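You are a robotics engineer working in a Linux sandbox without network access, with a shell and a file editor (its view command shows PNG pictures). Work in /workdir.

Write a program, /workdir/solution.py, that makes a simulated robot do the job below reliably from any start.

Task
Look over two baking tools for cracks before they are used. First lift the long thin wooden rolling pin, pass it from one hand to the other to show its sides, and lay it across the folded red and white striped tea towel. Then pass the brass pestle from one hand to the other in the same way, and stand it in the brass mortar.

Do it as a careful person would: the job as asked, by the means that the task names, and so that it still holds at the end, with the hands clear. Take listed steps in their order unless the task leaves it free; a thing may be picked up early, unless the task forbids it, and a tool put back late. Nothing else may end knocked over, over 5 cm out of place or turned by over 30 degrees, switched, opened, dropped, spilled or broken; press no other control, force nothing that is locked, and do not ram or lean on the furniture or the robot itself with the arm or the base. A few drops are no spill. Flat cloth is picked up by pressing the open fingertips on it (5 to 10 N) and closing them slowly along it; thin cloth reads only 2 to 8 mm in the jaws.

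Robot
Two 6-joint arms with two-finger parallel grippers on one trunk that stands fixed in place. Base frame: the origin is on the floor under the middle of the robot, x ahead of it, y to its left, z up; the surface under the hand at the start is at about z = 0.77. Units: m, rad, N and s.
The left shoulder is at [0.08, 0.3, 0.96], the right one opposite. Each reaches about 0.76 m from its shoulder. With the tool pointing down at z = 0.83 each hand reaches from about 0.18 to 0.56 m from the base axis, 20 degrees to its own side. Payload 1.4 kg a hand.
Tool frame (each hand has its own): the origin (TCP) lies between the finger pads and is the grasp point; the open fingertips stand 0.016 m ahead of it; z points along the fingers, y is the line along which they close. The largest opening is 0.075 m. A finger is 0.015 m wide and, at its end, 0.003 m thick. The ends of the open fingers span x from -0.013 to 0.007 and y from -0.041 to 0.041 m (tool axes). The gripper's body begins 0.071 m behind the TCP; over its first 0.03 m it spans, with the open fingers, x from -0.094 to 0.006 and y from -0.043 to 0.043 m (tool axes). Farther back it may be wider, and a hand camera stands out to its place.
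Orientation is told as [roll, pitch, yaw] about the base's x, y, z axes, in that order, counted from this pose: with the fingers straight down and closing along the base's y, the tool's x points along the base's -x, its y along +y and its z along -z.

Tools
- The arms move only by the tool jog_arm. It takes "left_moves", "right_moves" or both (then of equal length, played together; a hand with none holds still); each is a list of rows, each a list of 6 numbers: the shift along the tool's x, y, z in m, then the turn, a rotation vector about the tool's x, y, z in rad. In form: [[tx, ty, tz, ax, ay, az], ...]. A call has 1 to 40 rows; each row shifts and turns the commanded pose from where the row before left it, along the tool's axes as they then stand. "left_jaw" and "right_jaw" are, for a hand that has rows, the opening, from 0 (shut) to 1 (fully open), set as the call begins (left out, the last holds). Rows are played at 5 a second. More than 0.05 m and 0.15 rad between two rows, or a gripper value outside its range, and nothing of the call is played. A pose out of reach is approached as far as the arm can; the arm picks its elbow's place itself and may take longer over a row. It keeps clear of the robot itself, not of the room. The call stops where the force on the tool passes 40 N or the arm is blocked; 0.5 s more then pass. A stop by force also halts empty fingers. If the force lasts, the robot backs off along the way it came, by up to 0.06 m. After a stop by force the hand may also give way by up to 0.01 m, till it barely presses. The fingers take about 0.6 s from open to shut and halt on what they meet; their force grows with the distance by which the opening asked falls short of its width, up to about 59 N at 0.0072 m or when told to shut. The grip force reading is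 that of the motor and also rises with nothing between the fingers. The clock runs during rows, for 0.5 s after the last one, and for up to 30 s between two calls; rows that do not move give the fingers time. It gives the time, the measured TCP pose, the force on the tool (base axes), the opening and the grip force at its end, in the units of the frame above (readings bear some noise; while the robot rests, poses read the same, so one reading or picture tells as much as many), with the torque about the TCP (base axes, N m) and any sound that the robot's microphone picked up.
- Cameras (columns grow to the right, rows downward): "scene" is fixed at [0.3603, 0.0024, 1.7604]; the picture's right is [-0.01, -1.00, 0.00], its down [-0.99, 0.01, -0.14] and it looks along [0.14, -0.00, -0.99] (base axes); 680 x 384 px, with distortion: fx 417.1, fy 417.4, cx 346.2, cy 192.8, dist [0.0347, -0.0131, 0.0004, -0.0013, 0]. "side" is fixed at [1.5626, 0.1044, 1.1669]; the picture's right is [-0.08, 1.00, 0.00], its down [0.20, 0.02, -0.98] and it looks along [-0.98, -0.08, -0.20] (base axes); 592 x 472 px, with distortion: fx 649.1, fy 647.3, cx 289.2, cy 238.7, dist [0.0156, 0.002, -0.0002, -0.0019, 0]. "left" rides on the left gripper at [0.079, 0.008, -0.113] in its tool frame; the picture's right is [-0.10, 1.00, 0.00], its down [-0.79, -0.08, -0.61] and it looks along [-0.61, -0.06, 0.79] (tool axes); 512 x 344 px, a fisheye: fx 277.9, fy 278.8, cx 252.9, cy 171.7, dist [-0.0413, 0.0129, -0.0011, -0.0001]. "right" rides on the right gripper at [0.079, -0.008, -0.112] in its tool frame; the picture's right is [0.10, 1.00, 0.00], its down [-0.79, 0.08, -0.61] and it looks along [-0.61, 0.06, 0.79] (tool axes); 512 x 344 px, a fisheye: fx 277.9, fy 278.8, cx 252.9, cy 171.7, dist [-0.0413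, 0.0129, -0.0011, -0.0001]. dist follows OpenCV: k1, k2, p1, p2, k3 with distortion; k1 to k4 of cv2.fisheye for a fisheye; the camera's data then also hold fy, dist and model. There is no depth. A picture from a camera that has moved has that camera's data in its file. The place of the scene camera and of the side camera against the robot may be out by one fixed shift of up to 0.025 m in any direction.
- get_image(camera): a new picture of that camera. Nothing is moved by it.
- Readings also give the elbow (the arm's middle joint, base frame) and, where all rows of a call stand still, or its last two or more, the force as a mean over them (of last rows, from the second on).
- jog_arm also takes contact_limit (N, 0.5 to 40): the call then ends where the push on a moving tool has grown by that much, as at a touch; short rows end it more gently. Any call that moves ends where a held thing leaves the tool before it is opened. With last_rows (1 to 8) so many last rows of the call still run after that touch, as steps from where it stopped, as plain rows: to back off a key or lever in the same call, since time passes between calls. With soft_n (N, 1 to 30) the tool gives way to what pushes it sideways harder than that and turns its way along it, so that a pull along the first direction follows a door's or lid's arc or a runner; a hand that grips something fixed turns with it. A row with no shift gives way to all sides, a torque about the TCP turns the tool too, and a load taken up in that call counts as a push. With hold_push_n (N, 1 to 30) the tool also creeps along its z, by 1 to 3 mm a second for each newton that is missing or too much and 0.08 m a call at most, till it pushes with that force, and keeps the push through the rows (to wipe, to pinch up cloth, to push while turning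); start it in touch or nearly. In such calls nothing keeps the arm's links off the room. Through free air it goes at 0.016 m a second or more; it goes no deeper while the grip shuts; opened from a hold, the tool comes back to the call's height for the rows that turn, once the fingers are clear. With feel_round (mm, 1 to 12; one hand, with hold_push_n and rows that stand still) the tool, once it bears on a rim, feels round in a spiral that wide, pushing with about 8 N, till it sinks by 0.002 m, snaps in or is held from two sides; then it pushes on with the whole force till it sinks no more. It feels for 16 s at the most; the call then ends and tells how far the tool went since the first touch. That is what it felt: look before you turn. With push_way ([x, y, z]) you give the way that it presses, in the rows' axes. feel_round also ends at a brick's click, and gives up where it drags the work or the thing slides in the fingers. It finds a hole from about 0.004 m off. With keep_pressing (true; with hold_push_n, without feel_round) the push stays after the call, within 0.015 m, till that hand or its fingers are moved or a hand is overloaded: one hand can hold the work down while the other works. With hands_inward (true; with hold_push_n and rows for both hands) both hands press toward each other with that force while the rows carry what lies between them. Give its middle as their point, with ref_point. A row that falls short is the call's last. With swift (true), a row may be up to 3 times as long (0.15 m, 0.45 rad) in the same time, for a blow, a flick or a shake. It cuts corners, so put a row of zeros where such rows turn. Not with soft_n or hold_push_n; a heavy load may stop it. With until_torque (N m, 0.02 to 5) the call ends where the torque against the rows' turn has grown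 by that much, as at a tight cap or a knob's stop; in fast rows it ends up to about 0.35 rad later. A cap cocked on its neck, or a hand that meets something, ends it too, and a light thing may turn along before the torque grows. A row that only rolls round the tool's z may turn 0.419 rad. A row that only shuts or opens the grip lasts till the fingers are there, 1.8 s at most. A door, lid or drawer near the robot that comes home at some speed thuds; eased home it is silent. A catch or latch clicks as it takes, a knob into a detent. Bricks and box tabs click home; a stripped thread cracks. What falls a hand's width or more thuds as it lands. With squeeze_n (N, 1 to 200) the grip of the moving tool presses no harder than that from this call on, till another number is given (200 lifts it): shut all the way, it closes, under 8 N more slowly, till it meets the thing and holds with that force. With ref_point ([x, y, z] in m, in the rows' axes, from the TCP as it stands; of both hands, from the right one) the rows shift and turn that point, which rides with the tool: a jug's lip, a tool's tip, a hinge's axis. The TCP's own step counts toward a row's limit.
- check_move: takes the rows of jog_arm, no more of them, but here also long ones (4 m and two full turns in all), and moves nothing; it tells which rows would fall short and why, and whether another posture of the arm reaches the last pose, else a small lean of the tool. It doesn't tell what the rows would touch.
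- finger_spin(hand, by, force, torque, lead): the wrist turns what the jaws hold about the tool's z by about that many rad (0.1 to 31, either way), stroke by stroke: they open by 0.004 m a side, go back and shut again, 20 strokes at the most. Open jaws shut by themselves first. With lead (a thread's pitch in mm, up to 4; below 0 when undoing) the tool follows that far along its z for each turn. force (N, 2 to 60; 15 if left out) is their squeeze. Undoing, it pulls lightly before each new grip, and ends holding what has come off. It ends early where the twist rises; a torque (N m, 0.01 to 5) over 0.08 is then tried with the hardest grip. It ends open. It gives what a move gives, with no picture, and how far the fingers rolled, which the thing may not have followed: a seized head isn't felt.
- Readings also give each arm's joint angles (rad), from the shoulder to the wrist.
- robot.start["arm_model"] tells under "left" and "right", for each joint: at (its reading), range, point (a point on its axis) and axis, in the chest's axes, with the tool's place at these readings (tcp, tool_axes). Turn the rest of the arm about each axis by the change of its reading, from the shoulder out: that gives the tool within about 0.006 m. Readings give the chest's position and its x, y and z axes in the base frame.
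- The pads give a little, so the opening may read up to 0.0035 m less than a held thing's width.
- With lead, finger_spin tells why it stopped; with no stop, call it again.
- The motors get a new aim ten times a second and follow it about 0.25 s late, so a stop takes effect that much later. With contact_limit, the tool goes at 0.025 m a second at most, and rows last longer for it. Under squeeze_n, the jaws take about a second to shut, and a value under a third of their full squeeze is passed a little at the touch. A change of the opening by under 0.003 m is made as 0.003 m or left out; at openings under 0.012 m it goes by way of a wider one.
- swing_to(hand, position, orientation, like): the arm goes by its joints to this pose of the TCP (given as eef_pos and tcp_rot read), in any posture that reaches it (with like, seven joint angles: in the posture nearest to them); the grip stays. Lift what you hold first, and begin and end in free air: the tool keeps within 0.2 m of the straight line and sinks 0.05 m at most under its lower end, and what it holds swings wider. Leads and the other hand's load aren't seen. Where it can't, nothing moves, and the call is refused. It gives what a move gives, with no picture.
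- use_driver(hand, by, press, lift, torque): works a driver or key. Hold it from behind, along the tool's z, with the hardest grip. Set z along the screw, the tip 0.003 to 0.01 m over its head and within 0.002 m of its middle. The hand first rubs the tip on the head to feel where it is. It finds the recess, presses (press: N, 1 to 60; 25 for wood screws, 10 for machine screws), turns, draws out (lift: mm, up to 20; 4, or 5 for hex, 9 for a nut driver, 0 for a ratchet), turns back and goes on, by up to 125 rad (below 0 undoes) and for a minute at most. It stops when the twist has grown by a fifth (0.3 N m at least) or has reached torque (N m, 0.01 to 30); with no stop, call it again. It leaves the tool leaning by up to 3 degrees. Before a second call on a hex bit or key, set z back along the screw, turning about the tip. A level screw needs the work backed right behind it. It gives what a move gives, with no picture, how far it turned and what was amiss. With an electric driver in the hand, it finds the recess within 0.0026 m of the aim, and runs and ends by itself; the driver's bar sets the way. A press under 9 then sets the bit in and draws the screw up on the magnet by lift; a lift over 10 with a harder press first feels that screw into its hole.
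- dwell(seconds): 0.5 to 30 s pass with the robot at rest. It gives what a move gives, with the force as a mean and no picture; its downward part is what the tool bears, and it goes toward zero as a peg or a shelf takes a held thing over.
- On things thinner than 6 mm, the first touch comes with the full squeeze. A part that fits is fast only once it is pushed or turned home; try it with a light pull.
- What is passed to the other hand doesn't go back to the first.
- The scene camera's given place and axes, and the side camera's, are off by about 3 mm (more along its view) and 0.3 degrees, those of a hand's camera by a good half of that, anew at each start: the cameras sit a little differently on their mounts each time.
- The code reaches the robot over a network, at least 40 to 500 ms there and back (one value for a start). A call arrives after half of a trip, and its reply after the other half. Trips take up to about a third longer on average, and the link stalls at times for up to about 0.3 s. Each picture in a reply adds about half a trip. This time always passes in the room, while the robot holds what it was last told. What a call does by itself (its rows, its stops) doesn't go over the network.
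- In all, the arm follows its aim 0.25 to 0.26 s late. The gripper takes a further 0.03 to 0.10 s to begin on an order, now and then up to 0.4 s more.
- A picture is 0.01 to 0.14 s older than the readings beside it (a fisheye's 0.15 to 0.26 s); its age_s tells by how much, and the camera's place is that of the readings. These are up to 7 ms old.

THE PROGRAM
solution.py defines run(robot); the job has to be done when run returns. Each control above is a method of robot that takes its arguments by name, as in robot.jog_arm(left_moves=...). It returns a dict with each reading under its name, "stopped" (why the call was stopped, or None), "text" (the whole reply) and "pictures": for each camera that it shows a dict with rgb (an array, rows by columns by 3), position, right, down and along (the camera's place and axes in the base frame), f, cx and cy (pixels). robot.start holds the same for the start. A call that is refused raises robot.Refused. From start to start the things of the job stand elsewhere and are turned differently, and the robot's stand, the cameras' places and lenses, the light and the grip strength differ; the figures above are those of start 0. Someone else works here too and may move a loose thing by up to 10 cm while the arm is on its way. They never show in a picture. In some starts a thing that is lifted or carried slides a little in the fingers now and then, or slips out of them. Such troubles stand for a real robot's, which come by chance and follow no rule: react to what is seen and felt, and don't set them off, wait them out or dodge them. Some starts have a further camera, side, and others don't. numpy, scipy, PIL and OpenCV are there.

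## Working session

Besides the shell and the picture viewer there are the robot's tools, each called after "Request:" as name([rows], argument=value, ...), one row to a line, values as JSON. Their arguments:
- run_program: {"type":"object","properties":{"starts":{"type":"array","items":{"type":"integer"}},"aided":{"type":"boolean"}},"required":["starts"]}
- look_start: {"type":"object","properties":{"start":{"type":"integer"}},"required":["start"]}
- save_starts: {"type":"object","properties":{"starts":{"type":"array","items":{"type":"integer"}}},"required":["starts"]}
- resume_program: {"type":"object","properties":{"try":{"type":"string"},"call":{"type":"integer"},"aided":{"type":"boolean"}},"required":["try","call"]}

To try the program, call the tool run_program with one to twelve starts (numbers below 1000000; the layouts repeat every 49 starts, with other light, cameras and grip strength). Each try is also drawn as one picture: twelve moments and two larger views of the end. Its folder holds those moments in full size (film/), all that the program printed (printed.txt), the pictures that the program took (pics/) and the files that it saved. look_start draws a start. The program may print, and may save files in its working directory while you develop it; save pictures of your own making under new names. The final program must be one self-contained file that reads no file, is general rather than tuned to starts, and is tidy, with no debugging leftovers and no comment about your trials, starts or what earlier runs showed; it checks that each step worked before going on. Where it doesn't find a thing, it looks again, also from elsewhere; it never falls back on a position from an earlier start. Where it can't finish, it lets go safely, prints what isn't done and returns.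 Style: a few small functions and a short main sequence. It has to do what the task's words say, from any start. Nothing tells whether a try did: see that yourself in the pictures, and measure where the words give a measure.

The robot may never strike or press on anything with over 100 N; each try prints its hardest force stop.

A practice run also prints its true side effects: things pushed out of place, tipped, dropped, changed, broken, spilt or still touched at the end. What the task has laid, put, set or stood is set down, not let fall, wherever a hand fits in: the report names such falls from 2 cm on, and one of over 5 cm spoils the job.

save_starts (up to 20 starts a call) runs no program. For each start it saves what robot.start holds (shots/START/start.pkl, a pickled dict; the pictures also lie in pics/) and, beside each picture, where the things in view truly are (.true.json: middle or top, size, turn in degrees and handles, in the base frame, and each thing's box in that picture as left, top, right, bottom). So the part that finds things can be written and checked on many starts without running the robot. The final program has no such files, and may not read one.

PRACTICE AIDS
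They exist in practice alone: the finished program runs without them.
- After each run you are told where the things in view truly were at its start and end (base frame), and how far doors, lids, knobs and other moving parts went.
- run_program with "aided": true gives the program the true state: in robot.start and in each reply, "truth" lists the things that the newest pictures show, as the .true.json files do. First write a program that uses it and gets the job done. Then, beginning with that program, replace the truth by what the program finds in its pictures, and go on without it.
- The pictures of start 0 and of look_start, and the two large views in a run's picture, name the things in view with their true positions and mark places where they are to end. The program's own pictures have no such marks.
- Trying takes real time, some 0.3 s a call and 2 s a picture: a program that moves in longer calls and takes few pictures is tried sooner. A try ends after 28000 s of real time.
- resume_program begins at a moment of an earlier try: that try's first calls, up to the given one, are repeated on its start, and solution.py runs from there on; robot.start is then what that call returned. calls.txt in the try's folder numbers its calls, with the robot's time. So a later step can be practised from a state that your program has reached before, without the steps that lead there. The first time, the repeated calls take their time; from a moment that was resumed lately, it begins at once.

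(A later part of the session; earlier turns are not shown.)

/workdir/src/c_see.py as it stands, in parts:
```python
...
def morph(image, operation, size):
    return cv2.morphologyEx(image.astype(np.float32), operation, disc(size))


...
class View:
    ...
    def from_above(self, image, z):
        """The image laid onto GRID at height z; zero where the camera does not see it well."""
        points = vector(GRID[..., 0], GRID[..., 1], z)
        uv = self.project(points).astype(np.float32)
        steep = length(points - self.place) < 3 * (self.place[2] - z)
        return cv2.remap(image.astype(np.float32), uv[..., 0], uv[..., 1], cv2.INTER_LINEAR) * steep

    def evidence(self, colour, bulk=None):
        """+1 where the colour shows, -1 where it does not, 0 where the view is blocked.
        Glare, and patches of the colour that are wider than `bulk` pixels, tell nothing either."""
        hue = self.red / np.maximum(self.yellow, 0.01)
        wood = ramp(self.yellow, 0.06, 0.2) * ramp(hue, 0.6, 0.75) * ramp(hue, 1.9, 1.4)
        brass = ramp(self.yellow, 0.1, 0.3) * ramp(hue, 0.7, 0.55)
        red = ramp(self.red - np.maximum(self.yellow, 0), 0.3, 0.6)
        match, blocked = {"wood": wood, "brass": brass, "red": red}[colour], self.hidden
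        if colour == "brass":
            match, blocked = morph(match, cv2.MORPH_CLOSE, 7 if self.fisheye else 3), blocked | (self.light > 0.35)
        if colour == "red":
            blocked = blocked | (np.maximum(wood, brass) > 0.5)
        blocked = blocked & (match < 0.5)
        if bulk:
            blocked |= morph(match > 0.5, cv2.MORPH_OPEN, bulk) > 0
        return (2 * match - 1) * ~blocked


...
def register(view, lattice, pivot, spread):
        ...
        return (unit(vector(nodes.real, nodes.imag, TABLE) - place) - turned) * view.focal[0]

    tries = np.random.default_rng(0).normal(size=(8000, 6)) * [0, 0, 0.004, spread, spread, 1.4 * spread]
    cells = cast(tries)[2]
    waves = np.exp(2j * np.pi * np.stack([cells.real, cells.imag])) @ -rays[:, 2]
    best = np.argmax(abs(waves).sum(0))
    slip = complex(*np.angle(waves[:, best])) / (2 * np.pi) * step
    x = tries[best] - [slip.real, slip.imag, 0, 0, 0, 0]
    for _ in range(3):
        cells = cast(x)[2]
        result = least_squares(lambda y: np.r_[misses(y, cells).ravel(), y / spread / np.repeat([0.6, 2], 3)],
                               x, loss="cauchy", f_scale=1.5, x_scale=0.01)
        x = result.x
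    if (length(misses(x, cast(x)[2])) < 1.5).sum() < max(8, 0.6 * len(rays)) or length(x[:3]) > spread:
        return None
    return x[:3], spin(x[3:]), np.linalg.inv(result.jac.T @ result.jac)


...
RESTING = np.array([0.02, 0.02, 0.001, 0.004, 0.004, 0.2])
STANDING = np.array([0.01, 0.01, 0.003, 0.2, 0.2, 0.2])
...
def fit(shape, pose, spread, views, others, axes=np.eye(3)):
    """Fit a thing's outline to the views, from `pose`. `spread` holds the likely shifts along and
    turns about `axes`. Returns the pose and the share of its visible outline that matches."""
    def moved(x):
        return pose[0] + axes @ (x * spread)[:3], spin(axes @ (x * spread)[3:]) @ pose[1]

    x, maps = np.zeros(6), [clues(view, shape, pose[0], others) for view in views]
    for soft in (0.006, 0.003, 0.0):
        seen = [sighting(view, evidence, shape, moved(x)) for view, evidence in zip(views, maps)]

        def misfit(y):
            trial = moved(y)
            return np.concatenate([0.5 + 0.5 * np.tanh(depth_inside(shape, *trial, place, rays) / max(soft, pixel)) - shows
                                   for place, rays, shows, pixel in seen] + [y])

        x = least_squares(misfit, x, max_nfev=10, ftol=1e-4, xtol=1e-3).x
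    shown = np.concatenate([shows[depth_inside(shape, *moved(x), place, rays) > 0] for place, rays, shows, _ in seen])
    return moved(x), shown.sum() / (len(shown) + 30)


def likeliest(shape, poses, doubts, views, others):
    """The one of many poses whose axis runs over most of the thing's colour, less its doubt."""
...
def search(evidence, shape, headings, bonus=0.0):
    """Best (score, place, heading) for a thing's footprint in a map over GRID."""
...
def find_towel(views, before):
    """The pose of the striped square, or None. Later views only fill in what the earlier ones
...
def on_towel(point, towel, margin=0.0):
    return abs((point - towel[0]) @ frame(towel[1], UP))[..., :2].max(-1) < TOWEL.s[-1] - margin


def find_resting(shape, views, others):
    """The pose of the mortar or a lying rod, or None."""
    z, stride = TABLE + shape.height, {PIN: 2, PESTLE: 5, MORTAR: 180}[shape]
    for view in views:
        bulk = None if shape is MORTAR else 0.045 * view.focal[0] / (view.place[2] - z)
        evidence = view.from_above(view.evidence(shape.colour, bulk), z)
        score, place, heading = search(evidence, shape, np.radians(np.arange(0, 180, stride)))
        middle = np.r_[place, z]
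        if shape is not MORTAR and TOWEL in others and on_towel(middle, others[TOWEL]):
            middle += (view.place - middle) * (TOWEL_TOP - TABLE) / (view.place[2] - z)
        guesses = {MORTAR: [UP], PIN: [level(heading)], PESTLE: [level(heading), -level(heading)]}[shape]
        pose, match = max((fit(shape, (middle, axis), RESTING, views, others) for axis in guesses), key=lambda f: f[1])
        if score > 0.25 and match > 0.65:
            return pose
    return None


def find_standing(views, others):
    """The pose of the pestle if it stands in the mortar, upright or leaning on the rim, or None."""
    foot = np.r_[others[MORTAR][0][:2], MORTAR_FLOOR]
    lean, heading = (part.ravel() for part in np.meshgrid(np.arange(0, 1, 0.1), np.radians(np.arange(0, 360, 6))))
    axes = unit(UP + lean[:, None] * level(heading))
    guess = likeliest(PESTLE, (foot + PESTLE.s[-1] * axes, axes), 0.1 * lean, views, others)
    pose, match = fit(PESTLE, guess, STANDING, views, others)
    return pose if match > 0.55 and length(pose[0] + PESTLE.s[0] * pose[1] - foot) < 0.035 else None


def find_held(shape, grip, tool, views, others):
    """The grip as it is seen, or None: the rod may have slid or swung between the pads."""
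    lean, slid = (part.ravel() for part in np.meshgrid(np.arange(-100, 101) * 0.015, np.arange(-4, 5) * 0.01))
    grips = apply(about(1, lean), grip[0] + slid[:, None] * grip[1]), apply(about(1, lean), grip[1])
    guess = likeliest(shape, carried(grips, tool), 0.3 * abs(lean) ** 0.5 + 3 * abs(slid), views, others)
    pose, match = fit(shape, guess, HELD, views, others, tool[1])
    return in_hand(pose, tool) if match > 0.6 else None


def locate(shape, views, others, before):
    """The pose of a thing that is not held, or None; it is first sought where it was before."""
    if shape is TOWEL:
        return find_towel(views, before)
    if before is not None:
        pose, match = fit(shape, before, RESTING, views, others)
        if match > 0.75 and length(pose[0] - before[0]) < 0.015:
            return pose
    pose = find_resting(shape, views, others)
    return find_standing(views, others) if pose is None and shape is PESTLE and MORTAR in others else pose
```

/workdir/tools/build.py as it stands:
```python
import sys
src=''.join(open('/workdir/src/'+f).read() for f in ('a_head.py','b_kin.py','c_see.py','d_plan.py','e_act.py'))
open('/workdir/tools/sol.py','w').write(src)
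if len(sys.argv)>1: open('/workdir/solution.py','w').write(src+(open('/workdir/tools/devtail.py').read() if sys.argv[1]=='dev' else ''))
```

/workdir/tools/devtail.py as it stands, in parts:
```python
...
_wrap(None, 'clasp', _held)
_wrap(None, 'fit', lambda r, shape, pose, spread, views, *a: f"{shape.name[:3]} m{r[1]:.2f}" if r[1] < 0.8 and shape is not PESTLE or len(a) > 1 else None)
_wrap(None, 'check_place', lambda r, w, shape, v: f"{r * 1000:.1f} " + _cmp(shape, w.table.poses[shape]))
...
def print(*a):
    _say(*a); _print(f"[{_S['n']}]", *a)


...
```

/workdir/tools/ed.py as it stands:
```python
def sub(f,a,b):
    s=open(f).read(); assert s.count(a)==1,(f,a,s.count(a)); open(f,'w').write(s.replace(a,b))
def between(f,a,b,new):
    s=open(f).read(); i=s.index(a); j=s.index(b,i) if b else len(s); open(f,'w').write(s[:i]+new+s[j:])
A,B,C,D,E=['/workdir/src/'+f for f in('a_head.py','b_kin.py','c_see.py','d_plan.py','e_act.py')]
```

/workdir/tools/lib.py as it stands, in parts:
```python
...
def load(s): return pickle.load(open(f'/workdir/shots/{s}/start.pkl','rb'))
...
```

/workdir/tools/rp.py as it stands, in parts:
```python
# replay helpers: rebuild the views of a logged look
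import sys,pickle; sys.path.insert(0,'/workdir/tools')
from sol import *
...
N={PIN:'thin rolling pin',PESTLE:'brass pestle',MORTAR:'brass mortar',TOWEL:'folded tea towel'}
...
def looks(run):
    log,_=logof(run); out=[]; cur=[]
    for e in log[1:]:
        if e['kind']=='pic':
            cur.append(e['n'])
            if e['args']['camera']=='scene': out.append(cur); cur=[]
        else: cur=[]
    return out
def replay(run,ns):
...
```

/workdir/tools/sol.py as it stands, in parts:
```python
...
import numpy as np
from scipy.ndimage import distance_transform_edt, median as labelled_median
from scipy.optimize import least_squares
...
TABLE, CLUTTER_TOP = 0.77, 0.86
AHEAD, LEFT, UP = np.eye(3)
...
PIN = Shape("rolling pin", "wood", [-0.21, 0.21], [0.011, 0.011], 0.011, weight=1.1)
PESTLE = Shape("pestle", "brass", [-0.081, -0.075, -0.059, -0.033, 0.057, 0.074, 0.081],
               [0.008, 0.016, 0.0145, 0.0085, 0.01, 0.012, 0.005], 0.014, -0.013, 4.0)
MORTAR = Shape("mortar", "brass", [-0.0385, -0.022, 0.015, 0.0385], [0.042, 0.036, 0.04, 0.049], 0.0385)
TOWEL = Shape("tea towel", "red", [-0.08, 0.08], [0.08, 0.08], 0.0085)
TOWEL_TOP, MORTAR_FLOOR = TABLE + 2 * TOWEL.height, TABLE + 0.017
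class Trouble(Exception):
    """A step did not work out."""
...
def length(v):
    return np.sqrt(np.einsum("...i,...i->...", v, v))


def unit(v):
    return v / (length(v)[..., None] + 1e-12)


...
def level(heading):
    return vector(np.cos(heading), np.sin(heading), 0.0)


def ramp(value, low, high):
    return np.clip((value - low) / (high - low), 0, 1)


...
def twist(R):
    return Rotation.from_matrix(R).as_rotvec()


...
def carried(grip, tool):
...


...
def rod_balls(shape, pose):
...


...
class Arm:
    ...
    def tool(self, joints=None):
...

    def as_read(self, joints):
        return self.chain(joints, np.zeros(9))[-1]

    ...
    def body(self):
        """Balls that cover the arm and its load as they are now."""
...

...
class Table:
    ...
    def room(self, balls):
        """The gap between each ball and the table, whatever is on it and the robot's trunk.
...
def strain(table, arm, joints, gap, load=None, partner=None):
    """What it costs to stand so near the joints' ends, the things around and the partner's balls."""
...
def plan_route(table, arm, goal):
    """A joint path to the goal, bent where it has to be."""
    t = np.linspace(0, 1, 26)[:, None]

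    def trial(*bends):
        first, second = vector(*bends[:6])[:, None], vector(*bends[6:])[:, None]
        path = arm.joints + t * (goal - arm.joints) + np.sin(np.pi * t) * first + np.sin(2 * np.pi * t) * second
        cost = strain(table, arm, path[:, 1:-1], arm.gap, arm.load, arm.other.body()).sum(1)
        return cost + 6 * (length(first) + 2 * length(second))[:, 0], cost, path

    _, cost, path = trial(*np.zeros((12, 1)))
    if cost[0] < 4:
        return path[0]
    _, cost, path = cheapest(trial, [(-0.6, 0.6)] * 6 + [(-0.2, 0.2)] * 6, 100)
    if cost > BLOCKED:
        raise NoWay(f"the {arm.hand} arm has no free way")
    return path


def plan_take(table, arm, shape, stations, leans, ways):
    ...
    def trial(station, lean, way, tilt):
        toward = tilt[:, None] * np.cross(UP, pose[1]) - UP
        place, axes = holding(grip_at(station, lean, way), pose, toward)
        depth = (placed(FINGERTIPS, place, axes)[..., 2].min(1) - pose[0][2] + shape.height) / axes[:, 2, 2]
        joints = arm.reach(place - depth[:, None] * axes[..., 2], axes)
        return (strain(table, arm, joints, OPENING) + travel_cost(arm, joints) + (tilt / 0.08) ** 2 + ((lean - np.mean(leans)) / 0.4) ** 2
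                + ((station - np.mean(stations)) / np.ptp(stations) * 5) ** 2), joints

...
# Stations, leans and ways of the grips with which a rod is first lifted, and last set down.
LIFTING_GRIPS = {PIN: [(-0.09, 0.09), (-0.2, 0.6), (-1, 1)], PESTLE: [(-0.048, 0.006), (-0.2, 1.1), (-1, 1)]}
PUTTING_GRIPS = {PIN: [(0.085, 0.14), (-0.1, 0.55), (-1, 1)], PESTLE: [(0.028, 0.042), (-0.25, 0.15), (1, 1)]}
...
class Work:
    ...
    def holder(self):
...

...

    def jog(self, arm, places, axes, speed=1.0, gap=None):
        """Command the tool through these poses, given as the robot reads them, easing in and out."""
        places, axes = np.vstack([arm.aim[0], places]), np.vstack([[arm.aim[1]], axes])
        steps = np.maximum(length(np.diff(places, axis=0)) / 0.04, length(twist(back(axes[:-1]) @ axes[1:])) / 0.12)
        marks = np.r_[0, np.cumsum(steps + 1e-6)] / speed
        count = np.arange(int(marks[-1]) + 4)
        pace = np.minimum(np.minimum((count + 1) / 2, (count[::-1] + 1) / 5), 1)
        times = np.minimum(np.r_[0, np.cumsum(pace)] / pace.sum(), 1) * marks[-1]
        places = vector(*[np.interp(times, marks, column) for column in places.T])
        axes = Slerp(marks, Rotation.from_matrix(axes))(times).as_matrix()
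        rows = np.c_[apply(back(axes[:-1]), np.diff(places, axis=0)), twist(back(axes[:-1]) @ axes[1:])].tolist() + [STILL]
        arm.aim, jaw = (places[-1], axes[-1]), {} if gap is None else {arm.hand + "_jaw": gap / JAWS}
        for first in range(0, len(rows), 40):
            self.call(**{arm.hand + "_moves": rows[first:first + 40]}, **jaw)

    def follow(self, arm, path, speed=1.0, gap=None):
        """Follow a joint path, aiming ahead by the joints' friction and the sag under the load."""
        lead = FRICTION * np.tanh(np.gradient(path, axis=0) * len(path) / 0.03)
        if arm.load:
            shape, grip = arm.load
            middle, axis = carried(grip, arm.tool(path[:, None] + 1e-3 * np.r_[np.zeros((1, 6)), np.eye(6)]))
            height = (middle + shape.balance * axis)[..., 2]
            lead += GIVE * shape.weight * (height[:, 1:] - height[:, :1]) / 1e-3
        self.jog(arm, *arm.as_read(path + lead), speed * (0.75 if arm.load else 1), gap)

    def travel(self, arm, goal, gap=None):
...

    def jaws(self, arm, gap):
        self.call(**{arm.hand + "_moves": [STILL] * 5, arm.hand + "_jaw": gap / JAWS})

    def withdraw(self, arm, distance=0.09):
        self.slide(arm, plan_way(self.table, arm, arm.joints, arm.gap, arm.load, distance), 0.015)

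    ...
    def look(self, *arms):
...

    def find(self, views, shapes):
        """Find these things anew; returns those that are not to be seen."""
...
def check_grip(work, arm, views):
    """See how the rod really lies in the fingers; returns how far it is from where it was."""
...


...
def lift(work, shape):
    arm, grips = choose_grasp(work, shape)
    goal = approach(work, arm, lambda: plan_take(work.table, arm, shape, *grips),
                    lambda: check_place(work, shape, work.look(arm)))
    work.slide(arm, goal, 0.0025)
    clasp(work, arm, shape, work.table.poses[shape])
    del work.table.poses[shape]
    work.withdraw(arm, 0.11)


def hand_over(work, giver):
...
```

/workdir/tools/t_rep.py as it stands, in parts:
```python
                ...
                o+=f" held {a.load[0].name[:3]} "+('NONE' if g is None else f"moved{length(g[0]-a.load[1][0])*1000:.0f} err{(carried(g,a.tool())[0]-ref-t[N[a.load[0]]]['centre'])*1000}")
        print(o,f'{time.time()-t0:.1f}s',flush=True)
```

```bash
cd /workdir && export OMP_NUM_THREADS=1 && PYTHONPATH=tools python - <<'E'
from ed import *
sub(A,'from scipy.ndimage import distance_transform_edt,','from scipy.ndimage import binary_fill_holes, distance_transform_edt,')
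sub(C,'ramp(self.yellow, 0.1, 0.3) * ramp(hue, 0.7, 0.55)','ramp(self.yellow, 0.1, 0.3) * ramp(hue, -0.15, 0.0) * ramp(hue, 0.7, 0.55)')
sub(C,'''            match, blocked = morph(match, cv2.MORPH_CLOSE, 7 if self.fisheye else 3), blocked | (self.light > 0.35)
''','''            match = morph(match, cv2.MORPH_CLOSE, 7 if self.fisheye else 3)
            blocked = blocked | (self.light > 0.35) | binary_fill_holes(match > 0.5)
''')
between(C,'def find_resting(','def find_held(','''def find_resting(shape, views, others):
    """The best pose and match for the mortar or a lying rod."""
    z, stride, fits = TABLE + shape.height, {PIN: 2, PESTLE: 5, MORTAR: 180}[shape], []
    for view in views:
        bulk = None if shape is MORTAR else 0.045 * view.focal[0] / (view.place[2] - z)
        evidence = view.from_above(view.evidence(shape.colour, bulk), z)
        score, place, heading = search(evidence, shape, np.radians(np.arange(0, 180, stride)))
        middle = np.r_[place, z]
        if shape is not MORTAR and TOWEL in others and on_towel(middle, others[TOWEL]):
            middle += (view.place - middle) * (TOWEL_TOP - TABLE) / (view.place[2] - z)
        guesses = {MORTAR: [UP], PIN: [level(heading)], PESTLE: [level(heading), -level(heading)]}[shape]
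        fits += [fit(shape, (middle, axis), RESTING, views, others) for axis in guesses if score > 0.2]
        if any(match > 0.78 for _, match in fits):
            break
    return max(fits, key=lambda found: found[1], default=(None, 0.0))


def find_standing(views, others):
    """The best pose and match for the pestle in the mortar, upright or leaning on the rim."""
    foot = np.r_[others[MORTAR][0][:2], MORTAR_FLOOR]
    lean, heading = (part.ravel() for part in np.meshgrid(np.arange(0, 1, 0.1), np.radians(np.arange(0, 360, 6))))
    axes = unit(UP + lean[:, None] * level(heading))
    guess = likeliest(PESTLE, (foot + PESTLE.s[-1] * axes, axes), 0.1 * lean, views, others)
    pose, match = fit(PESTLE, guess, STANDING, views, others)
    return pose, match * (length(pose[0] + PESTLE.s[0] * pose[1] - foot) < 0.035)


''')
between(C,'    pose = find_resting(shape, views, others)\n',None,'''    fits = [find_resting(shape, views, others)]
    if shape is PESTLE and MORTAR in others:
        fits.append(find_standing(views, others))
    pose, match = max(fits, key=lambda found: found[1])
    return pose if match > 0.62 else None

''')
sub(C,'if match > 0.75 and length(pose[0] - before[0]) < 0.015:','if match > 0.78 and length(pose[0] - before[0]) < 0.015:')
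sub(D,'''        cost = strain(table, arm, path[:, 1:-1], arm.gap, arm.load, arm.other.body()).sum(1)
''','''        cost = strain(table, arm, path[:, 1:-1], arm.gap, arm.load, arm.other.body()).sum(1)
        if arm.load:
            sagging = rod_balls(arm.load[0], carried(arm.load[1], arm.tool(path[:, 1:-1]))) - [0, 0, 0.05, 0]
            cost += ramp(table.room(sagging).min(2), 0.02, -0.02).sum(1)
''')
sub(D,'"""A joint path to the goal, bent where it has to be."""','"""A joint path to the goal, bent where it has to be, and with room for the load to sag."""')
sub(D,'/ np.ptp(stations) * 5) ** 2), joints','/ np.ptp(stations) * 12) ** 2), joints')
sub(D,'{PIN: [(-0.09, 0.09), (-0.2, 0.6), (-1, 1)], PESTLE: [(-0.048, 0.006), (-0.2, 1.1), (-1, 1)]}','{PIN: [(-0.17, 0.17), (-0.4, 0.8), (-1, 1)], PESTLE: [(-0.05, 0.018), (-0.2, 1.1), (-1, 1)]}')
sub(E,'def jog(self, arm, places, axes, speed=1.0, gap=None):','def jog(self, arm, places, axes, speed=1.0, gap=None, least_rows=0.0):')
sub(E,'marks = np.r_[0, np.cumsum(steps + 1e-6)] / speed','marks = np.r_[0, np.cumsum(np.maximum(steps, least_rows) + 1e-6)] / speed')
sub(E,'''        self.jog(arm, *arm.as_read(path + lead), speed * (0.75 if arm.load else 1), gap)
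''','''        swing = abs(np.diff(path, axis=0, prepend=path[:1])).max(1)
        self.jog(arm, *arm.as_read(path + lead), speed * (0.75 if arm.load else 1), gap, swing / 0.13)
''')
between(E,'        for _ in range(3):\n            (place, axes), (end, finish) = arm.as_read','    def jaws(','''        end, finish = arm.as_read(goal)
        for _ in range(3):
            place, axes = arm.as_read(arm.joints)
            if length(end - place) < tolerance and length(twist(finish @ axes.T)) < 6 * tolerance:
                return
            self.jog(arm, [arm.aim[0] + np.clip(end - place, -0.012, 0.012)], [finish @ axes.T @ arm.aim[1]], speed)
        if length(end - arm.as_read(arm.joints)[0]) > 0.008 + 2 * tolerance:
            raise Trouble(f"the {arm.hand} hand is held up")

''')
sub(E,'arm.gap, arm.load, distance), 0.015)','arm.gap, arm.load, distance), 0.025)')
sub(E,'''    work.withdraw(arm, 0.11)
''','''    work.withdraw(arm, 0.11)
    check_grip(work, arm, work.look(*work.arms))
''')
sub('/workdir/tools/devtail.py',"""f"{shape.name[:3]} m{r[1]:.2f}" if r[1] < 0.8 and shape is not PESTLE or len(a) > 1 else None""","""f"{shape.name[:3]} m{r[1]:.2f}" if r[1] < 0.85 or len(a) > 1 else None""")
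E
python tools/build.py dev; cat > tools/t_loc.py <<'E'
# replay looks without a holder: locate everything from scratch, with match values
import sys,time; sys.path.insert(0,'/workdir/tools')
from rp import *
for run in sys.argv[1].split(','):
    ref=None; L=looks(run); L=[ns for ns in L if len(ns)==3]
    for ns in L[:int(sys.argv[2])]:
        w,views,t=replay(run,ns); av=[v for v in views if v.anchored]; t0=time.time()
        if ref is None:
            w.find(views,[MORTAR]); ref=(w.table.poses[MORTAR][0]-t[N[MORTAR]]['centre'])*[1,1,0]
        if w.holder(): continue
        P={}; o=f"{run} {ns[-1]} a{len(av)}"; P[TOWEL]=find_towel(av,None)
        if P[TOWEL] is None: P={}; o+=' NO TOWEL'
        for sh in (MORTAR,PIN,PESTLE):
            p,m=find_resting(sh,av,P)
            if m>0.62 and sh is not PESTLE: P[sh]=p
            o+=f" {sh.name[:3]} m{m:.2f} "+('' if p is None else f"{length(p[0]-ref-t[N[sh]]['centre'])*1000:.0f}")
        p,m=find_standing(av,P); o+=f" stand m{m:.2f} {length(p[0]-ref-t[N[PESTLE]]['centre'])*1000:.0f}"
        print(o,f'{time.time()-t0:.1f}s',flush=True)
E
python tools/t_loc.py 011_start34,011_start21,010_start1 12 & python tools/t_loc.py 011_start6,011_start7,011_start4 14 > /tmp/o2; wait; cat /tmp/o2
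```

```text
011_start34 7 a2 mor m0.95 1 rol m0.94 1 pes m0.89 1 stand m0.01 156 4.0s
011_start34 46 a2 mor m0.94 1 rol m0.94 2 pes m0.89 1 stand m0.00 151 4.0s
011_start34 74 a2 mor m0.94 1 rol m0.94 2 pes m0.91 2 stand m0.48 120 2.7s
011_start34 87 a2 mor m0.94 1 rol m0.94 3 pes m0.89 2 stand m0.43 121 3.5s
011_start21 7 a3 mor m0.92 0 rol m0.86 1 pes m0.86 3 stand m0.00 187 3.2s
011_start21 43 a3 mor m0.93 0 rol m0.87 2 pes m0.89 2 stand m0.00 188 3.0s
011_start21 84 a3 mor m0.92 1 rol m0.87 2 pes m0.38 590 stand m0.61 7 5.9s
010_start1 5 a3 mor m0.94 1 rol m0.89 1 pes m0.80 1 stand m0.00 237 3.4s
010_start1 45 a3 mor m0.94 0 rol m0.84 1 pes m0.80 1 stand m0.00 234 2.9s
010_start1 95 a3 mor m0.92 1 rol m0.84 1 pes m0.00 83 stand m0.65 12 3.7s
011_start6 6 a2 mor m0.91 0 rol m0.87 1 pes m0.86 6 stand m0.00 124 3.9s
011_start6 20 a2 mor m0.91 0 rol m0.87 1 pes m0.86 6 stand m0.00 127 3.7s
011_start6 62 a1 mor m0.91 1 rol m0.89 6 pes m0.87 5 stand m0.00 138 3.3s
011_start6 106 a2 mor m0.90 3 rol m0.89 8 pes m0.00 98 stand m0.62 12 4.4s
011_start6 118 a2 mor m0.91 3 rol m0.89 8 pes m0.00 98 stand m0.62 11 4.2s
011_start6 130 a2 mor m0.91 3 rol m0.88 7 pes m0.00 98 stand m0.60 10 4.1s
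011_start6 142 a3 mor m0.89 3 rol m0.85 8 pes m0.29 563 stand m0.68 11 6.2s
011_start6 154 a2 mor m0.91 3 rol m0.89 7 pes m0.00 98 stand m0.58 13 4.6s
011_start7 7 a3 mor m0.95 0 rol m0.93 1 pes m0.93 4 stand m0.00 102 5.3s
011_start7 46 a3 mor m0.95 0 rol m0.91 4 pes m0.93 4 stand m0.00 101 3.6s
011_start7 86 a3 mor m0.95 1 rol m0.91 4 pes m0.00 108 stand m0.68 10 4.0s
011_start4 7 a2 mor m0.96 0 rol m0.88 2 pes m0.92 1 stand m0.00 88 3.2s
011_start4 49 a2 mor m0.96 0 rol m0.90 3 pes m0.92 1 stand m0.00 86 2.8s
011_start4 88 a2 mor m0.95 0 rol m0.90 2 pes m0.00 105 stand m0.73 10 3.2s
```

```bash
cd /workdir && export OMP_NUM_THREADS=1 && sed -i 's/shown.sum() \/ (len(shown) + 30)/shown.sum() \/ (len(shown) + 12)/' src/c_see.py && python tools/build.py dev && python tools/t_loc.py 011_start21 9 && python tools/t_plan.py 34 13 | cut -c1-220
```

```text
011_start21 7 a3 mor m0.93 0 rol m0.87 1 pes m0.88 3 stand m0.00 187 4.1s
011_start21 43 a3 mor m0.94 0 rol m0.88 2 pes m0.91 2 stand m0.00 188 3.2s
011_start21 84 a3 mor m0.93 1 rol m0.88 2 pes m0.39 590 stand m0.72 7 4.5s
34 rol take 5/5 goal 24/14 l | st-6 ln25 w1 r35 sl0.27 | st115 ln15 w1 r60 sl0.67 | meet [ 0.48 -0.2   0.91] [ 0.94 -0.15  0.29] gap44 sl0.39,0.49 | put[ 0.   -0.    0.02][0.09 1.   0.  ] 3s
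34 pes take 13/inf goal 2/2 l | st-30 ln50 w1 r12 sl0.18 | st35 ln-8 w1 r43 sl0.30 | meet [ 0.65 -0.    0.9 ] [ 0.45 -0.85  0.28] gap44 sl0.62,0.70 | put[ 0.   -0.    0.06][0. 0. 1.] 2s
13 rol take 4/4 goal 15/16 r | st-1 ln16 w1 r63 sl0.27 | st119 ln29 w-1 r42 sl0.37 | meet [0.51 0.03 0.9 ] [-0.76  0.65  0.02] gap32 sl0.27,0.65 | put[-0.    0.    0.02][-1.    0.02 -0.  ] 3s
13 pes take 4/4 goal 2/2 r | st-19 ln29 w1 r56 sl0.84 | st35 ln-9 w1 r33 sl0.58 | meet [0.36 0.19 0.9 ] [0.91 0.4  0.09] gap22 sl1.18,0.52 | put[0.   0.   0.06][ 0. -0.  1.] 2s
```

Request:
run_program(starts=[34,6,27,15,19,25], aided=true)

```text
start 34: the program ran to its end; ended at 286 s after 118 calls; force stops 0; side effects: none; picture: runs/012_start34/film.png
truly, at the start (base frame, m): thin rolling pin middle [0.566, 0.068, 0.781], turned -142.0 degrees; folded tea towel middle [0.459, -0.349, 0.778], turned -17.0 degrees; brass pestle middle [0.7, -0.007, 0.784], turned 45.0 degrees; brass mortar middle [0.639, -0.115, 0.808], turned 115.0 degrees; side stand middle [4.015, 1.498, 0.36], turned -45.0 degrees; paste bowl middle [0.566, -0.566, 0.795], turned 45.0 degrees; sponge middle [0.269, -0.622, 0.786]; bean pot middle [0.721, -0.467, 0.8], turned 45.0 degrees; red pepper middle [0.403, -0.677, 0.789], turned 50.0 degrees; red pepper middle [0.437, -0.711, 0.789], turned 47.0 degrees; red pepper middle [0.349, -0.731, 0.789], turned 44.0 degrees; small steel bowl middle [0.82, -0.368, 0.79], turned 45.0 degrees; enamel tray middle [0.41, -0.738, 0.78], turned 45.0 degrees
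truly, at the end (base frame, m): thin rolling pin middle [0.465, -0.349, 0.797], turned 162.0 degrees; folded tea towel middle [0.459, -0.349, 0.778], turned -17.0 degrees; brass pestle middle [0.635, -0.114, 0.865], turned -18.0 degrees; brass mortar middle [0.639, -0.115, 0.808], turned 115.0 degrees; side stand middle [4.015, 1.498, 0.36], turned -45.0 degrees; sponge middle [0.269, -0.622, 0.786]; red pepper middle [0.403, -0.677, 0.789], turned 50.0 degrees; paste bowl middle [0.566, -0.566, 0.795], turned 45.0 degrees; red pepper middle [0.349, -0.731, 0.789], turned 44.0 degrees; red pepper middle [0.437, -0.711, 0.789], turned 47.0 degrees; enamel tray middle [0.41, -0.738, 0.78], turned 45.0 degrees; red pepper middle [0.385, -0.764, 0.789], turned 44.0 degrees; red pepper middle [0.47, -0.746, 0.789], turned 47.0 degrees; red pepper middle [0.419, -0.798, 0.789], turned 39.0 degrees
[18] Trouble: the hands cannot meet at the rolling pin
calls 118 time 283.9 cpu 49

start 6: the program ran to its end; ended at 258 s after 122 calls; force stops 0; side effects: none; picture: runs/012_start6/film.png
truly, at the start (base frame, m): thin rolling pin middle [0.538, -0.052, 0.781], turned 122.0 degrees; folded tea towel middle [0.467, -0.264, 0.778], turned -114.0 degrees; brass pestle middle [0.7, 0.063, 0.784], turned 45.0 degrees; brass mortar middle [0.776, -0.041, 0.808], turned 45.0 degrees; side stand middle [4.015, 1.568, 0.36], turned -45.0 degrees; paste bowl middle [0.566, -0.495, 0.795], turned 45.0 degrees; sponge middle [0.269, -0.552, 0.786]; red pepper middle [0.403, -0.607, 0.789], turned 50.0 degrees; bean pot middle [0.721, -0.396, 0.8], turned 45.0 degrees; red pepper middle [0.437, -0.64, 0.789], turned 47.0 degrees; red pepper middle [0.349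, -0.66, 0.789], turned 44.0 degrees; enamel tray middle [0.41, -0.668, 0.78], turned 45.0 degrees; red pepper middle [0.47, -0.675, 0.789], turned 47.0 degrees; red pepper middle [0.385, -0.693, 0.789], turned 44.0 degrees; tea spoon middle [0.735, -0.538, 0.772], turned 45.0 degrees; small steel bowl middle [0.82, -0.297, 0.79], turned 45.0 degrees
truly, at the end (base frame, m): thin rolling pin middle [0.469, -0.251, 0.797], turned 155.0 degrees; folded tea towel middle [0.467, -0.264, 0.778], turned -114.0 degrees; brass pestle middle [0.736, -0.047, 0.865], turned -28.0 degrees; brass mortar middle [0.737, -0.052, 0.808], turned 52.0 degrees; side stand middle [4.015, 1.568, 0.36], turned -45.0 degrees; sponge middle [0.269, -0.552, 0.786]; red pepper middle [0.403, -0.607, 0.789], turned 50.0 degrees; red pepper middle [0.349, -0.66, 0.789], turned 44.0 degrees; red pepper middle [0.437, -0.64, 0.789], turned 47.0 degrees; paste bowl middle [0.566, -0.495, 0.795], turned 45.0 degrees; enamel tray middle [0.41, -0.668, 0.78], turned 45.0 degrees; red pepper middle [0.385, -0.693, 0.789], turned 44.0 degrees; red pepper middle [0.47, -0.675, 0.789], turned 47.0 degrees; red pepper middle [0.419, -0.727, 0.789], turned 39.0 degrees
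[86] Trouble: stopped in row 5 (right hand): the arm was blocked; the commanded pose is now the measured one
[88] Trouble: stopped in row 23 (right hand): the arm was blocked; the commanded pose is now the measured one
calls 122 time 256.6 cpu 48

start 27: the program ran to its end; ended at 211 s after 95 calls; force stops 0; side effects: none; picture: runs/012_start27/film.png
truly, at the start (base frame, m): thin rolling pin middle [0.554, 0.098, 0.781], turned 45.0 degrees; folded tea towel middle [0.529, -0.225, 0.778], turned -172.0 degrees; brass pestle middle [0.7, 0.063, 0.784], turned 45.0 degrees; brass mortar middle [0.676, -0.072, 0.808], turned -143.0 degrees; side stand middle [4.015, 1.568, 0.36], turned -45.0 degrees; paste bowl middle [0.566, -0.495, 0.795], turned 45.0 degrees; sponge middle [0.269, -0.552, 0.786]; red pepper middle [0.403, -0.607, 0.789], turned 50.0 degrees; bean pot middle [0.721, -0.396, 0.8], turned 45.0 degrees; red pepper middle [0.437, -0.64, 0.789], turned 47.0 degrees; red pepper middle [0.349, -0.66, 0.789], turned 44.0 degrees; enamel tray middle [0.41, -0.668, 0.78], turned 45.0 degrees; red pepper middle [0.47, -0.675, 0.789], turned 47.0 degrees; red pepper middle [0.385, -0.693, 0.789], turned 44.0 degrees; tea spoon middle [0.735, -0.538, 0.772], turned 45.0 degrees; red pepper middle [0.419, -0.727, 0.789], turned 39.0 degrees
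truly, at the end (base frame, m): thin rolling pin middle [0.519, -0.224, 0.797], turned 179.0 degrees; folded tea towel middle [0.529, -0.225, 0.778], turned -171.0 degrees; brass pestle middle [0.67, -0.069, 0.865], turned -32.0 degrees; brass mortar middle [0.676, -0.072, 0.808], turned -143.0 degrees; side stand middle [4.015, 1.568, 0.36], turned -45.0 degrees; sponge middle [0.269, -0.552, 0.786]; red pepper middle [0.403, -0.607, 0.789], turned 50.0 degrees; red pepper middle [0.349, -0.66, 0.789], turned 44.0 degrees; red pepper middle [0.437, -0.64, 0.789], turned 47.0 degrees; paste bowl middle [0.566, -0.495, 0.795], turned 45.0 degrees; enamel tray middle [0.41, -0.668, 0.78], turned 45.0 degrees; red pepper middle [0.385, -0.693, 0.789], turned 44.0 degrees; red pepper middle [0.47, -0.675, 0.789], turned 47.0 degrees; red pepper middle [0.419, -0.727, 0.789], turned 39.0 degrees
calls 95 time 210.1 cpu 42

start 15: the program ran to its end; ended at 334 s after 157 calls; force stops 0; side effects: none; picture: runs/012_start15/film.png
truly, at the start (base frame, m): thin rolling pin middle [0.536, 0.03, 0.781], turned 45.0 degrees; folded tea towel middle [0.479, -0.263, 0.778], turned -165.0 degrees; brass pestle middle [0.701, 0.063, 0.784], turned 45.0 degrees; brass mortar middle [0.776, -0.041, 0.808], turned 45.0 degrees; side stand middle [4.015, 1.568, 0.36], turned -45.0 degrees; paste bowl middle [0.566, -0.495, 0.795], turned 45.0 degrees; sponge middle [0.269, -0.552, 0.786]; red pepper middle [0.403, -0.607, 0.789], turned 50.0 degrees; bean pot middle [0.721, -0.396, 0.8], turned 45.0 degrees; red pepper middle [0.437, -0.64, 0.789], turned 47.0 degrees; red pepper middle [0.349, -0.66, 0.789], turned 44.0 degrees; enamel tray middle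 [0.41, -0.668, 0.78], turned 45.0 degrees; red pepper middle [0.47, -0.675, 0.789], turned 47.0 degrees; red pepper middle [0.385, -0.693, 0.789], turned 44.0 degrees; tea spoon middle [0.735, -0.538, 0.772], turned 45.0 degrees; red pepper middle [0.419, -0.727, 0.789], turned 39.0 degrees
truly, at the end (base frame, m): thin rolling pin middle [0.477, -0.258, 0.797], turned -164.0 degrees; folded tea towel middle [0.48, -0.263, 0.778], turned -165.0 degrees; brass pestle middle [0.761, -0.043, 0.865], turned -49.0 degrees; brass mortar middle [0.775, -0.041, 0.808], turned 45.0 degrees; side stand middle [4.015, 1.568, 0.36], turned -45.0 degrees; sponge middle [0.269, -0.552, 0.786]; red pepper middle [0.403, -0.607, 0.789], turned 50.0 degrees; red pepper middle [0.349, -0.66, 0.789], turned 44.0 degrees; red pepper middle [0.437, -0.64, 0.789], turned 47.0 degrees; paste bowl middle [0.566, -0.495, 0.795], turned 45.0 degrees; enamel tray middle [0.41, -0.668, 0.78], turned 45.0 degrees; red pepper middle [0.385, -0.693, 0.789], turned 44.0 degrees; red pepper middle [0.47, -0.675, 0.789], turned 47.0 degrees; red pepper middle [0.419, -0.727, 0.789], turned 39.0 degrees
[20] Trouble: the hands cannot meet at the rolling pin
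[96] Trouble: the hands cannot meet at the pestle
calls 157 time 332.3 cpu 59

start 19: the program ran to its end; ended at 202 s after 89 calls; force stops 0; side effects: none; picture: runs/012_start19/film.png
truly, at the start (base frame, m): thin rolling pin middle [0.457, 0.025, 0.781], turned 37.0 degrees; folded tea towel middle [0.486, -0.311, 0.778], turned 21.0 degrees; brass pestle middle [0.63, -0.007, 0.784], turned 45.0 degrees; brass mortar middle [0.607, -0.151, 0.808], turned 40.0 degrees; side stand middle [3.944, 1.498, 0.36], turned -45.0 degrees; paste bowl middle [0.495, -0.566, 0.795], turned 45.0 degrees; bean pot middle [0.651, -0.467, 0.8], turned 45.0 degrees; small steel bowl middle [0.75, -0.368, 0.79], turned 45.0 degrees; sponge middle [0.198, -0.622, 0.786]; red pepper middle [0.332, -0.677, 0.789], turned 50.0 degrees; garlic clove middle [0.771, -0.146, 0.777], turned 125.0 degrees; tea spoon middle [0.665, -0.608, 0.772], turned 45.0 degrees; red pepper middle [0.367, -0.711, 0.789], turned 47.0 degrees
truly, at the end (base frame, m): thin rolling pin middle [0.484, -0.309, 0.797], turned 114.0 degrees; folded tea towel middle [0.487, -0.311, 0.778], turned 21.0 degrees; brass pestle middle [0.609, -0.154, 0.865], turned -109.0 degrees; brass mortar middle [0.607, -0.151, 0.808], turned 40.0 degrees; side stand middle [3.944, 1.498, 0.36], turned -45.0 degrees; sponge middle [0.198, -0.622, 0.786]; paste bowl middle [0.495, -0.566, 0.795], turned 45.0 degrees; red pepper middle [0.332, -0.677, 0.789], turned 50.0 degrees; red pepper middle [0.367, -0.711, 0.789], turned 47.0 degrees; red pepper middle [0.279, -0.731, 0.789], turned 44.0 degrees; enamel tray middle [0.339, -0.738, 0.78], turned 45.0 degrees; bean pot middle [0.651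, -0.467, 0.8], turned 45.0 degrees; red pepper middle [0.4, -0.746, 0.789], turned 47.0 degrees; red pepper middle [0.314, -0.764, 0.789], turned 44.0 degrees; red pepper middle [0.348, -0.798, 0.789], turned 39.0 degrees
calls 89 time 201.1 cpu 40

start 25: the program ran to its end; ended at 204 s after 90 calls; force stops 0; side effects: none; picture: runs/012_start25/film.png
truly, at the start (base frame, m): thin rolling pin middle [0.479, 0.086, 0.781], turned -134.0 degrees; folded tea towel middle [0.47, -0.238, 0.778], turned -178.0 degrees; brass pestle middle [0.63, 0.063, 0.784], turned 45.0 degrees; brass mortar middle [0.571, -0.046, 0.808], turned -6.0 degrees; side stand middle [3.944, 1.568, 0.36], turned -45.0 degrees; paste bowl middle [0.495, -0.495, 0.795], turned 45.0 degrees; bean pot middle [0.651, -0.396, 0.8], turned 45.0 degrees; red pepper middle [0.332, -0.607, 0.789], turned 50.0 degrees; sponge middle [0.198, -0.552, 0.786]; red pepper middle [0.367, -0.64, 0.789], turned 47.0 degrees; small steel bowl middle [0.75, -0.297, 0.79], turned 45.0 degrees; tea spoon middle [0.665, -0.538, 0.772], turned 45.0 degrees; red pepper middle [0.4, -0.675, 0.789], turned 47.0 degrees; enamel tray middle [0.339, -0.668, 0.78], turned 45.0 degrees; red pepper middle [0.279, -0.66, 0.789], turned 44.0 degrees; red pepper middle [0.314, -0.693, 0.789], turned 44.0 degrees
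truly, at the end (base frame, m): thin rolling pin middle [0.47, -0.232, 0.797], turned 6.0 degrees; folded tea towel middle [0.47, -0.238, 0.778], turned -178.0 degrees; brass pestle middle [0.565, -0.046, 0.865], turned 7.0 degrees; brass mortar middle [0.571, -0.046, 0.808], turned -6.0 degrees; side stand middle [3.944, 1.568, 0.36], turned -45.0 degrees; sponge middle [0.198, -0.552, 0.786]; red pepper middle [0.332, -0.607, 0.789], turned 50.0 degrees; paste bowl middle [0.495, -0.495, 0.795], turned 45.0 degrees; red pepper middle [0.367, -0.64, 0.789], turned 47.0 degrees; red pepper middle [0.279, -0.66, 0.789], turned 44.0 degrees; enamel tray middle [0.339, -0.668, 0.78], turned 45.0 degrees; red pepper middle [0.4, -0.675, 0.789], turned 47.0 degrees; red pepper middle [0.314, -0.693, 0.789], turned 44.0 degrees; red pepper middle [0.348, -0.727, 0.789], turned 39.0 degrees; bean pot middle [0.651, -0.396, 0.8], turned 45.0 degrees; tea spoon middle [0.665, -0.538, 0.772], turned 45.0 degrees
truly, parts that move: coffee mill crank turns from 0 (shut) to 360 (open) degrees: -0 at the start, -0 to -0 on the way, -0 at the end
calls 90 time 202.8 cpu 39
```

```bash
cd /workdir && ls && ls runs | tail -20 && wc -l src/*.py && cat src/a_head.py
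```

```text
pics
runs
shots
solution.py
src
src_010
start0
tools
view
007_start13
008_start17
009_start0
010_start1
010_start21
010_start34
010_start4
010_start6
010_start7
011_start21
011_start34
011_start4
011_start6
011_start7
012_start15
012_start19
012_start25
012_start27
012_start34
012_start6
  146 src/a_head.py
   92 src/b_kin.py
  349 src/c_see.py
  258 src/d_plan.py
  328 src/e_act.py
 1173 total
"""Look over a rolling pin and a pestle: pass each from hand to hand, then lay the pin across
the tea towel and stand the pestle in the mortar.

All places are reckoned in the frame of the overhead camera. The dots of the tablecloth tie the
hand cameras, and through them the arms, to that frame. The pose of a thing is (middle, axis),
that of a tool (place, axes); a grip is the pose of a thing in the tool's frame.
"""
from copy import copy
from dataclasses import dataclass

import cv2
import numpy as np
from scipy.ndimage import binary_fill_holes, distance_transform_edt, median as labelled_median
from scipy.optimize import least_squares
from scipy.spatial import cKDTree
from scipy.spatial.transform import Rotation, Slerp

TABLE, CLUTTER_TOP = 0.77, 0.86
AHEAD, LEFT, UP = np.eye(3)


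@dataclass(eq=False)
class Shape:
    """Half widths r at the stations s along a thing's axis, counted from its middle; the height
    of its middle when it rests, and the station of its centre of mass."""
    name: str
    colour: str
    s: list
    r: list
    height: float
    balance: float = 0.0
    weight: float = 0.0


PIN = Shape("rolling pin", "wood", [-0.21, 0.21], [0.011, 0.011], 0.011, weight=1.1)
PESTLE = Shape("pestle", "brass", [-0.081, -0.075, -0.059, -0.033, 0.057, 0.074, 0.081],
               [0.008, 0.016, 0.0145, 0.0085, 0.01, 0.012, 0.005], 0.014, -0.013, 4.0)
MORTAR = Shape("mortar", "brass", [-0.0385, -0.022, 0.015, 0.0385], [0.042, 0.036, 0.04, 0.049], 0.0385)
TOWEL = Shape("tea towel", "red", [-0.08, 0.08], [0.08, 0.08], 0.0085)
TOWEL_TOP, MORTAR_FLOOR = TABLE + 2 * TOWEL.height, TABLE + 0.017


class Trouble(Exception):
    """A step did not work out."""


class NoWay(Trouble):
    """A step cannot be planned as things are."""


# ---------------------------------------------------------------- geometry

def length(v):
    return np.sqrt(np.einsum("...i,...i->...", v, v))


def unit(v):
    return v / (length(v)[..., None] + 1e-12)


def vector(*parts):
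    return np.stack(np.broadcast_arrays(*parts), -1)


def level(heading):
    return vector(np.cos(heading), np.sin(heading), 0.0)


def ramp(value, low, high):
    return np.clip((value - low) / (high - low), 0, 1)


def spin(turn):
    return Rotation.from_rotvec(turn).as_matrix()


def twist(R):
    return Rotation.from_matrix(R).as_rotvec()


def back(R):
    return np.swapaxes(R, -1, -2)


def apply(R, v):
    return np.einsum("...ij,...j->...i", R, v)


def about(axis, angle):
    """Rotation matrices about a coordinate axis."""
    R, i, j = np.zeros(np.shape(angle) + (3, 3)), (axis + 1) % 3, (axis + 2) % 3
    R[..., axis, axis] = 1
    R[..., i, i] = R[..., j, j] = np.cos(angle)
    R[..., j, i], R[..., i, j] = np.sin(angle), -np.sin(angle)
    return R


def frame(axis, toward):
    across = unit(np.cross(axis, toward))
    return np.stack(np.broadcast_arrays(axis, across, np.cross(axis, across)), -1)


def grip_at(station, lean, way):
    """The grip at `station` of a rod, with the fingers leaning along it. The sign of `way` tells
    which of its ends lies on the camera's side."""
    axis = np.copysign(1, way)[..., None] * vector(-np.cos(lean), 0.0, np.sin(lean))
    return -station[..., None] * axis, axis


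def holding(grip, pose, toward):
    """The tool that holds a thing at `pose`, its fingers pointing as near `toward` as can be."""
    axes = frame(pose[1], toward) @ back(frame(grip[1], UP))
    return pose[0] - apply(axes, grip[0]), axes


def carried(grip, tool):
    return tool[0] + apply(tool[1], grip[0]), apply(tool[1], grip[1])


def in_hand(pose, tool):
    return apply(back(tool[1]), pose[0] - tool[0]), apply(back(tool[1]), pose[1])


def outside(*excess):
    """Signed distance to a box, from the excess over its size along each of its axes."""
    return np.sqrt(sum(np.maximum(e, 0) ** 2 for e in excess)) + np.minimum(np.maximum.reduce(excess), 0)


def apart(balls, others):
    """The gap between each ball (x, y, z, radius) and the nearest of the others."""
    a, b = balls[..., :3], others[..., :3]
    square = length(a)[..., None] ** 2 + length(b)[..., None, :] ** 2 - 2 * a @ back(b)
    return (np.sqrt(abs(square)) - others[..., None, :, 3]).min(-1) - balls[..., 3]


def placed(balls, place, axes):
    centres = place[..., None, :] + balls[:, :3] @ back(axes)
    return vector(*np.moveaxis(centres, -1, 0), balls[:, 3])


def rod_balls(shape, pose):
    stations = np.linspace(shape.s[0] + 0.009, shape.s[-1] - 0.009, int(shape.s[-1] / 0.009))
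    centres = pose[0][..., None, :] + stations[:, None] * pose[1][..., None, :]
    return vector(*np.moveaxis(centres, -1, 0), np.interp(stations, shape.s, shape.r))
```

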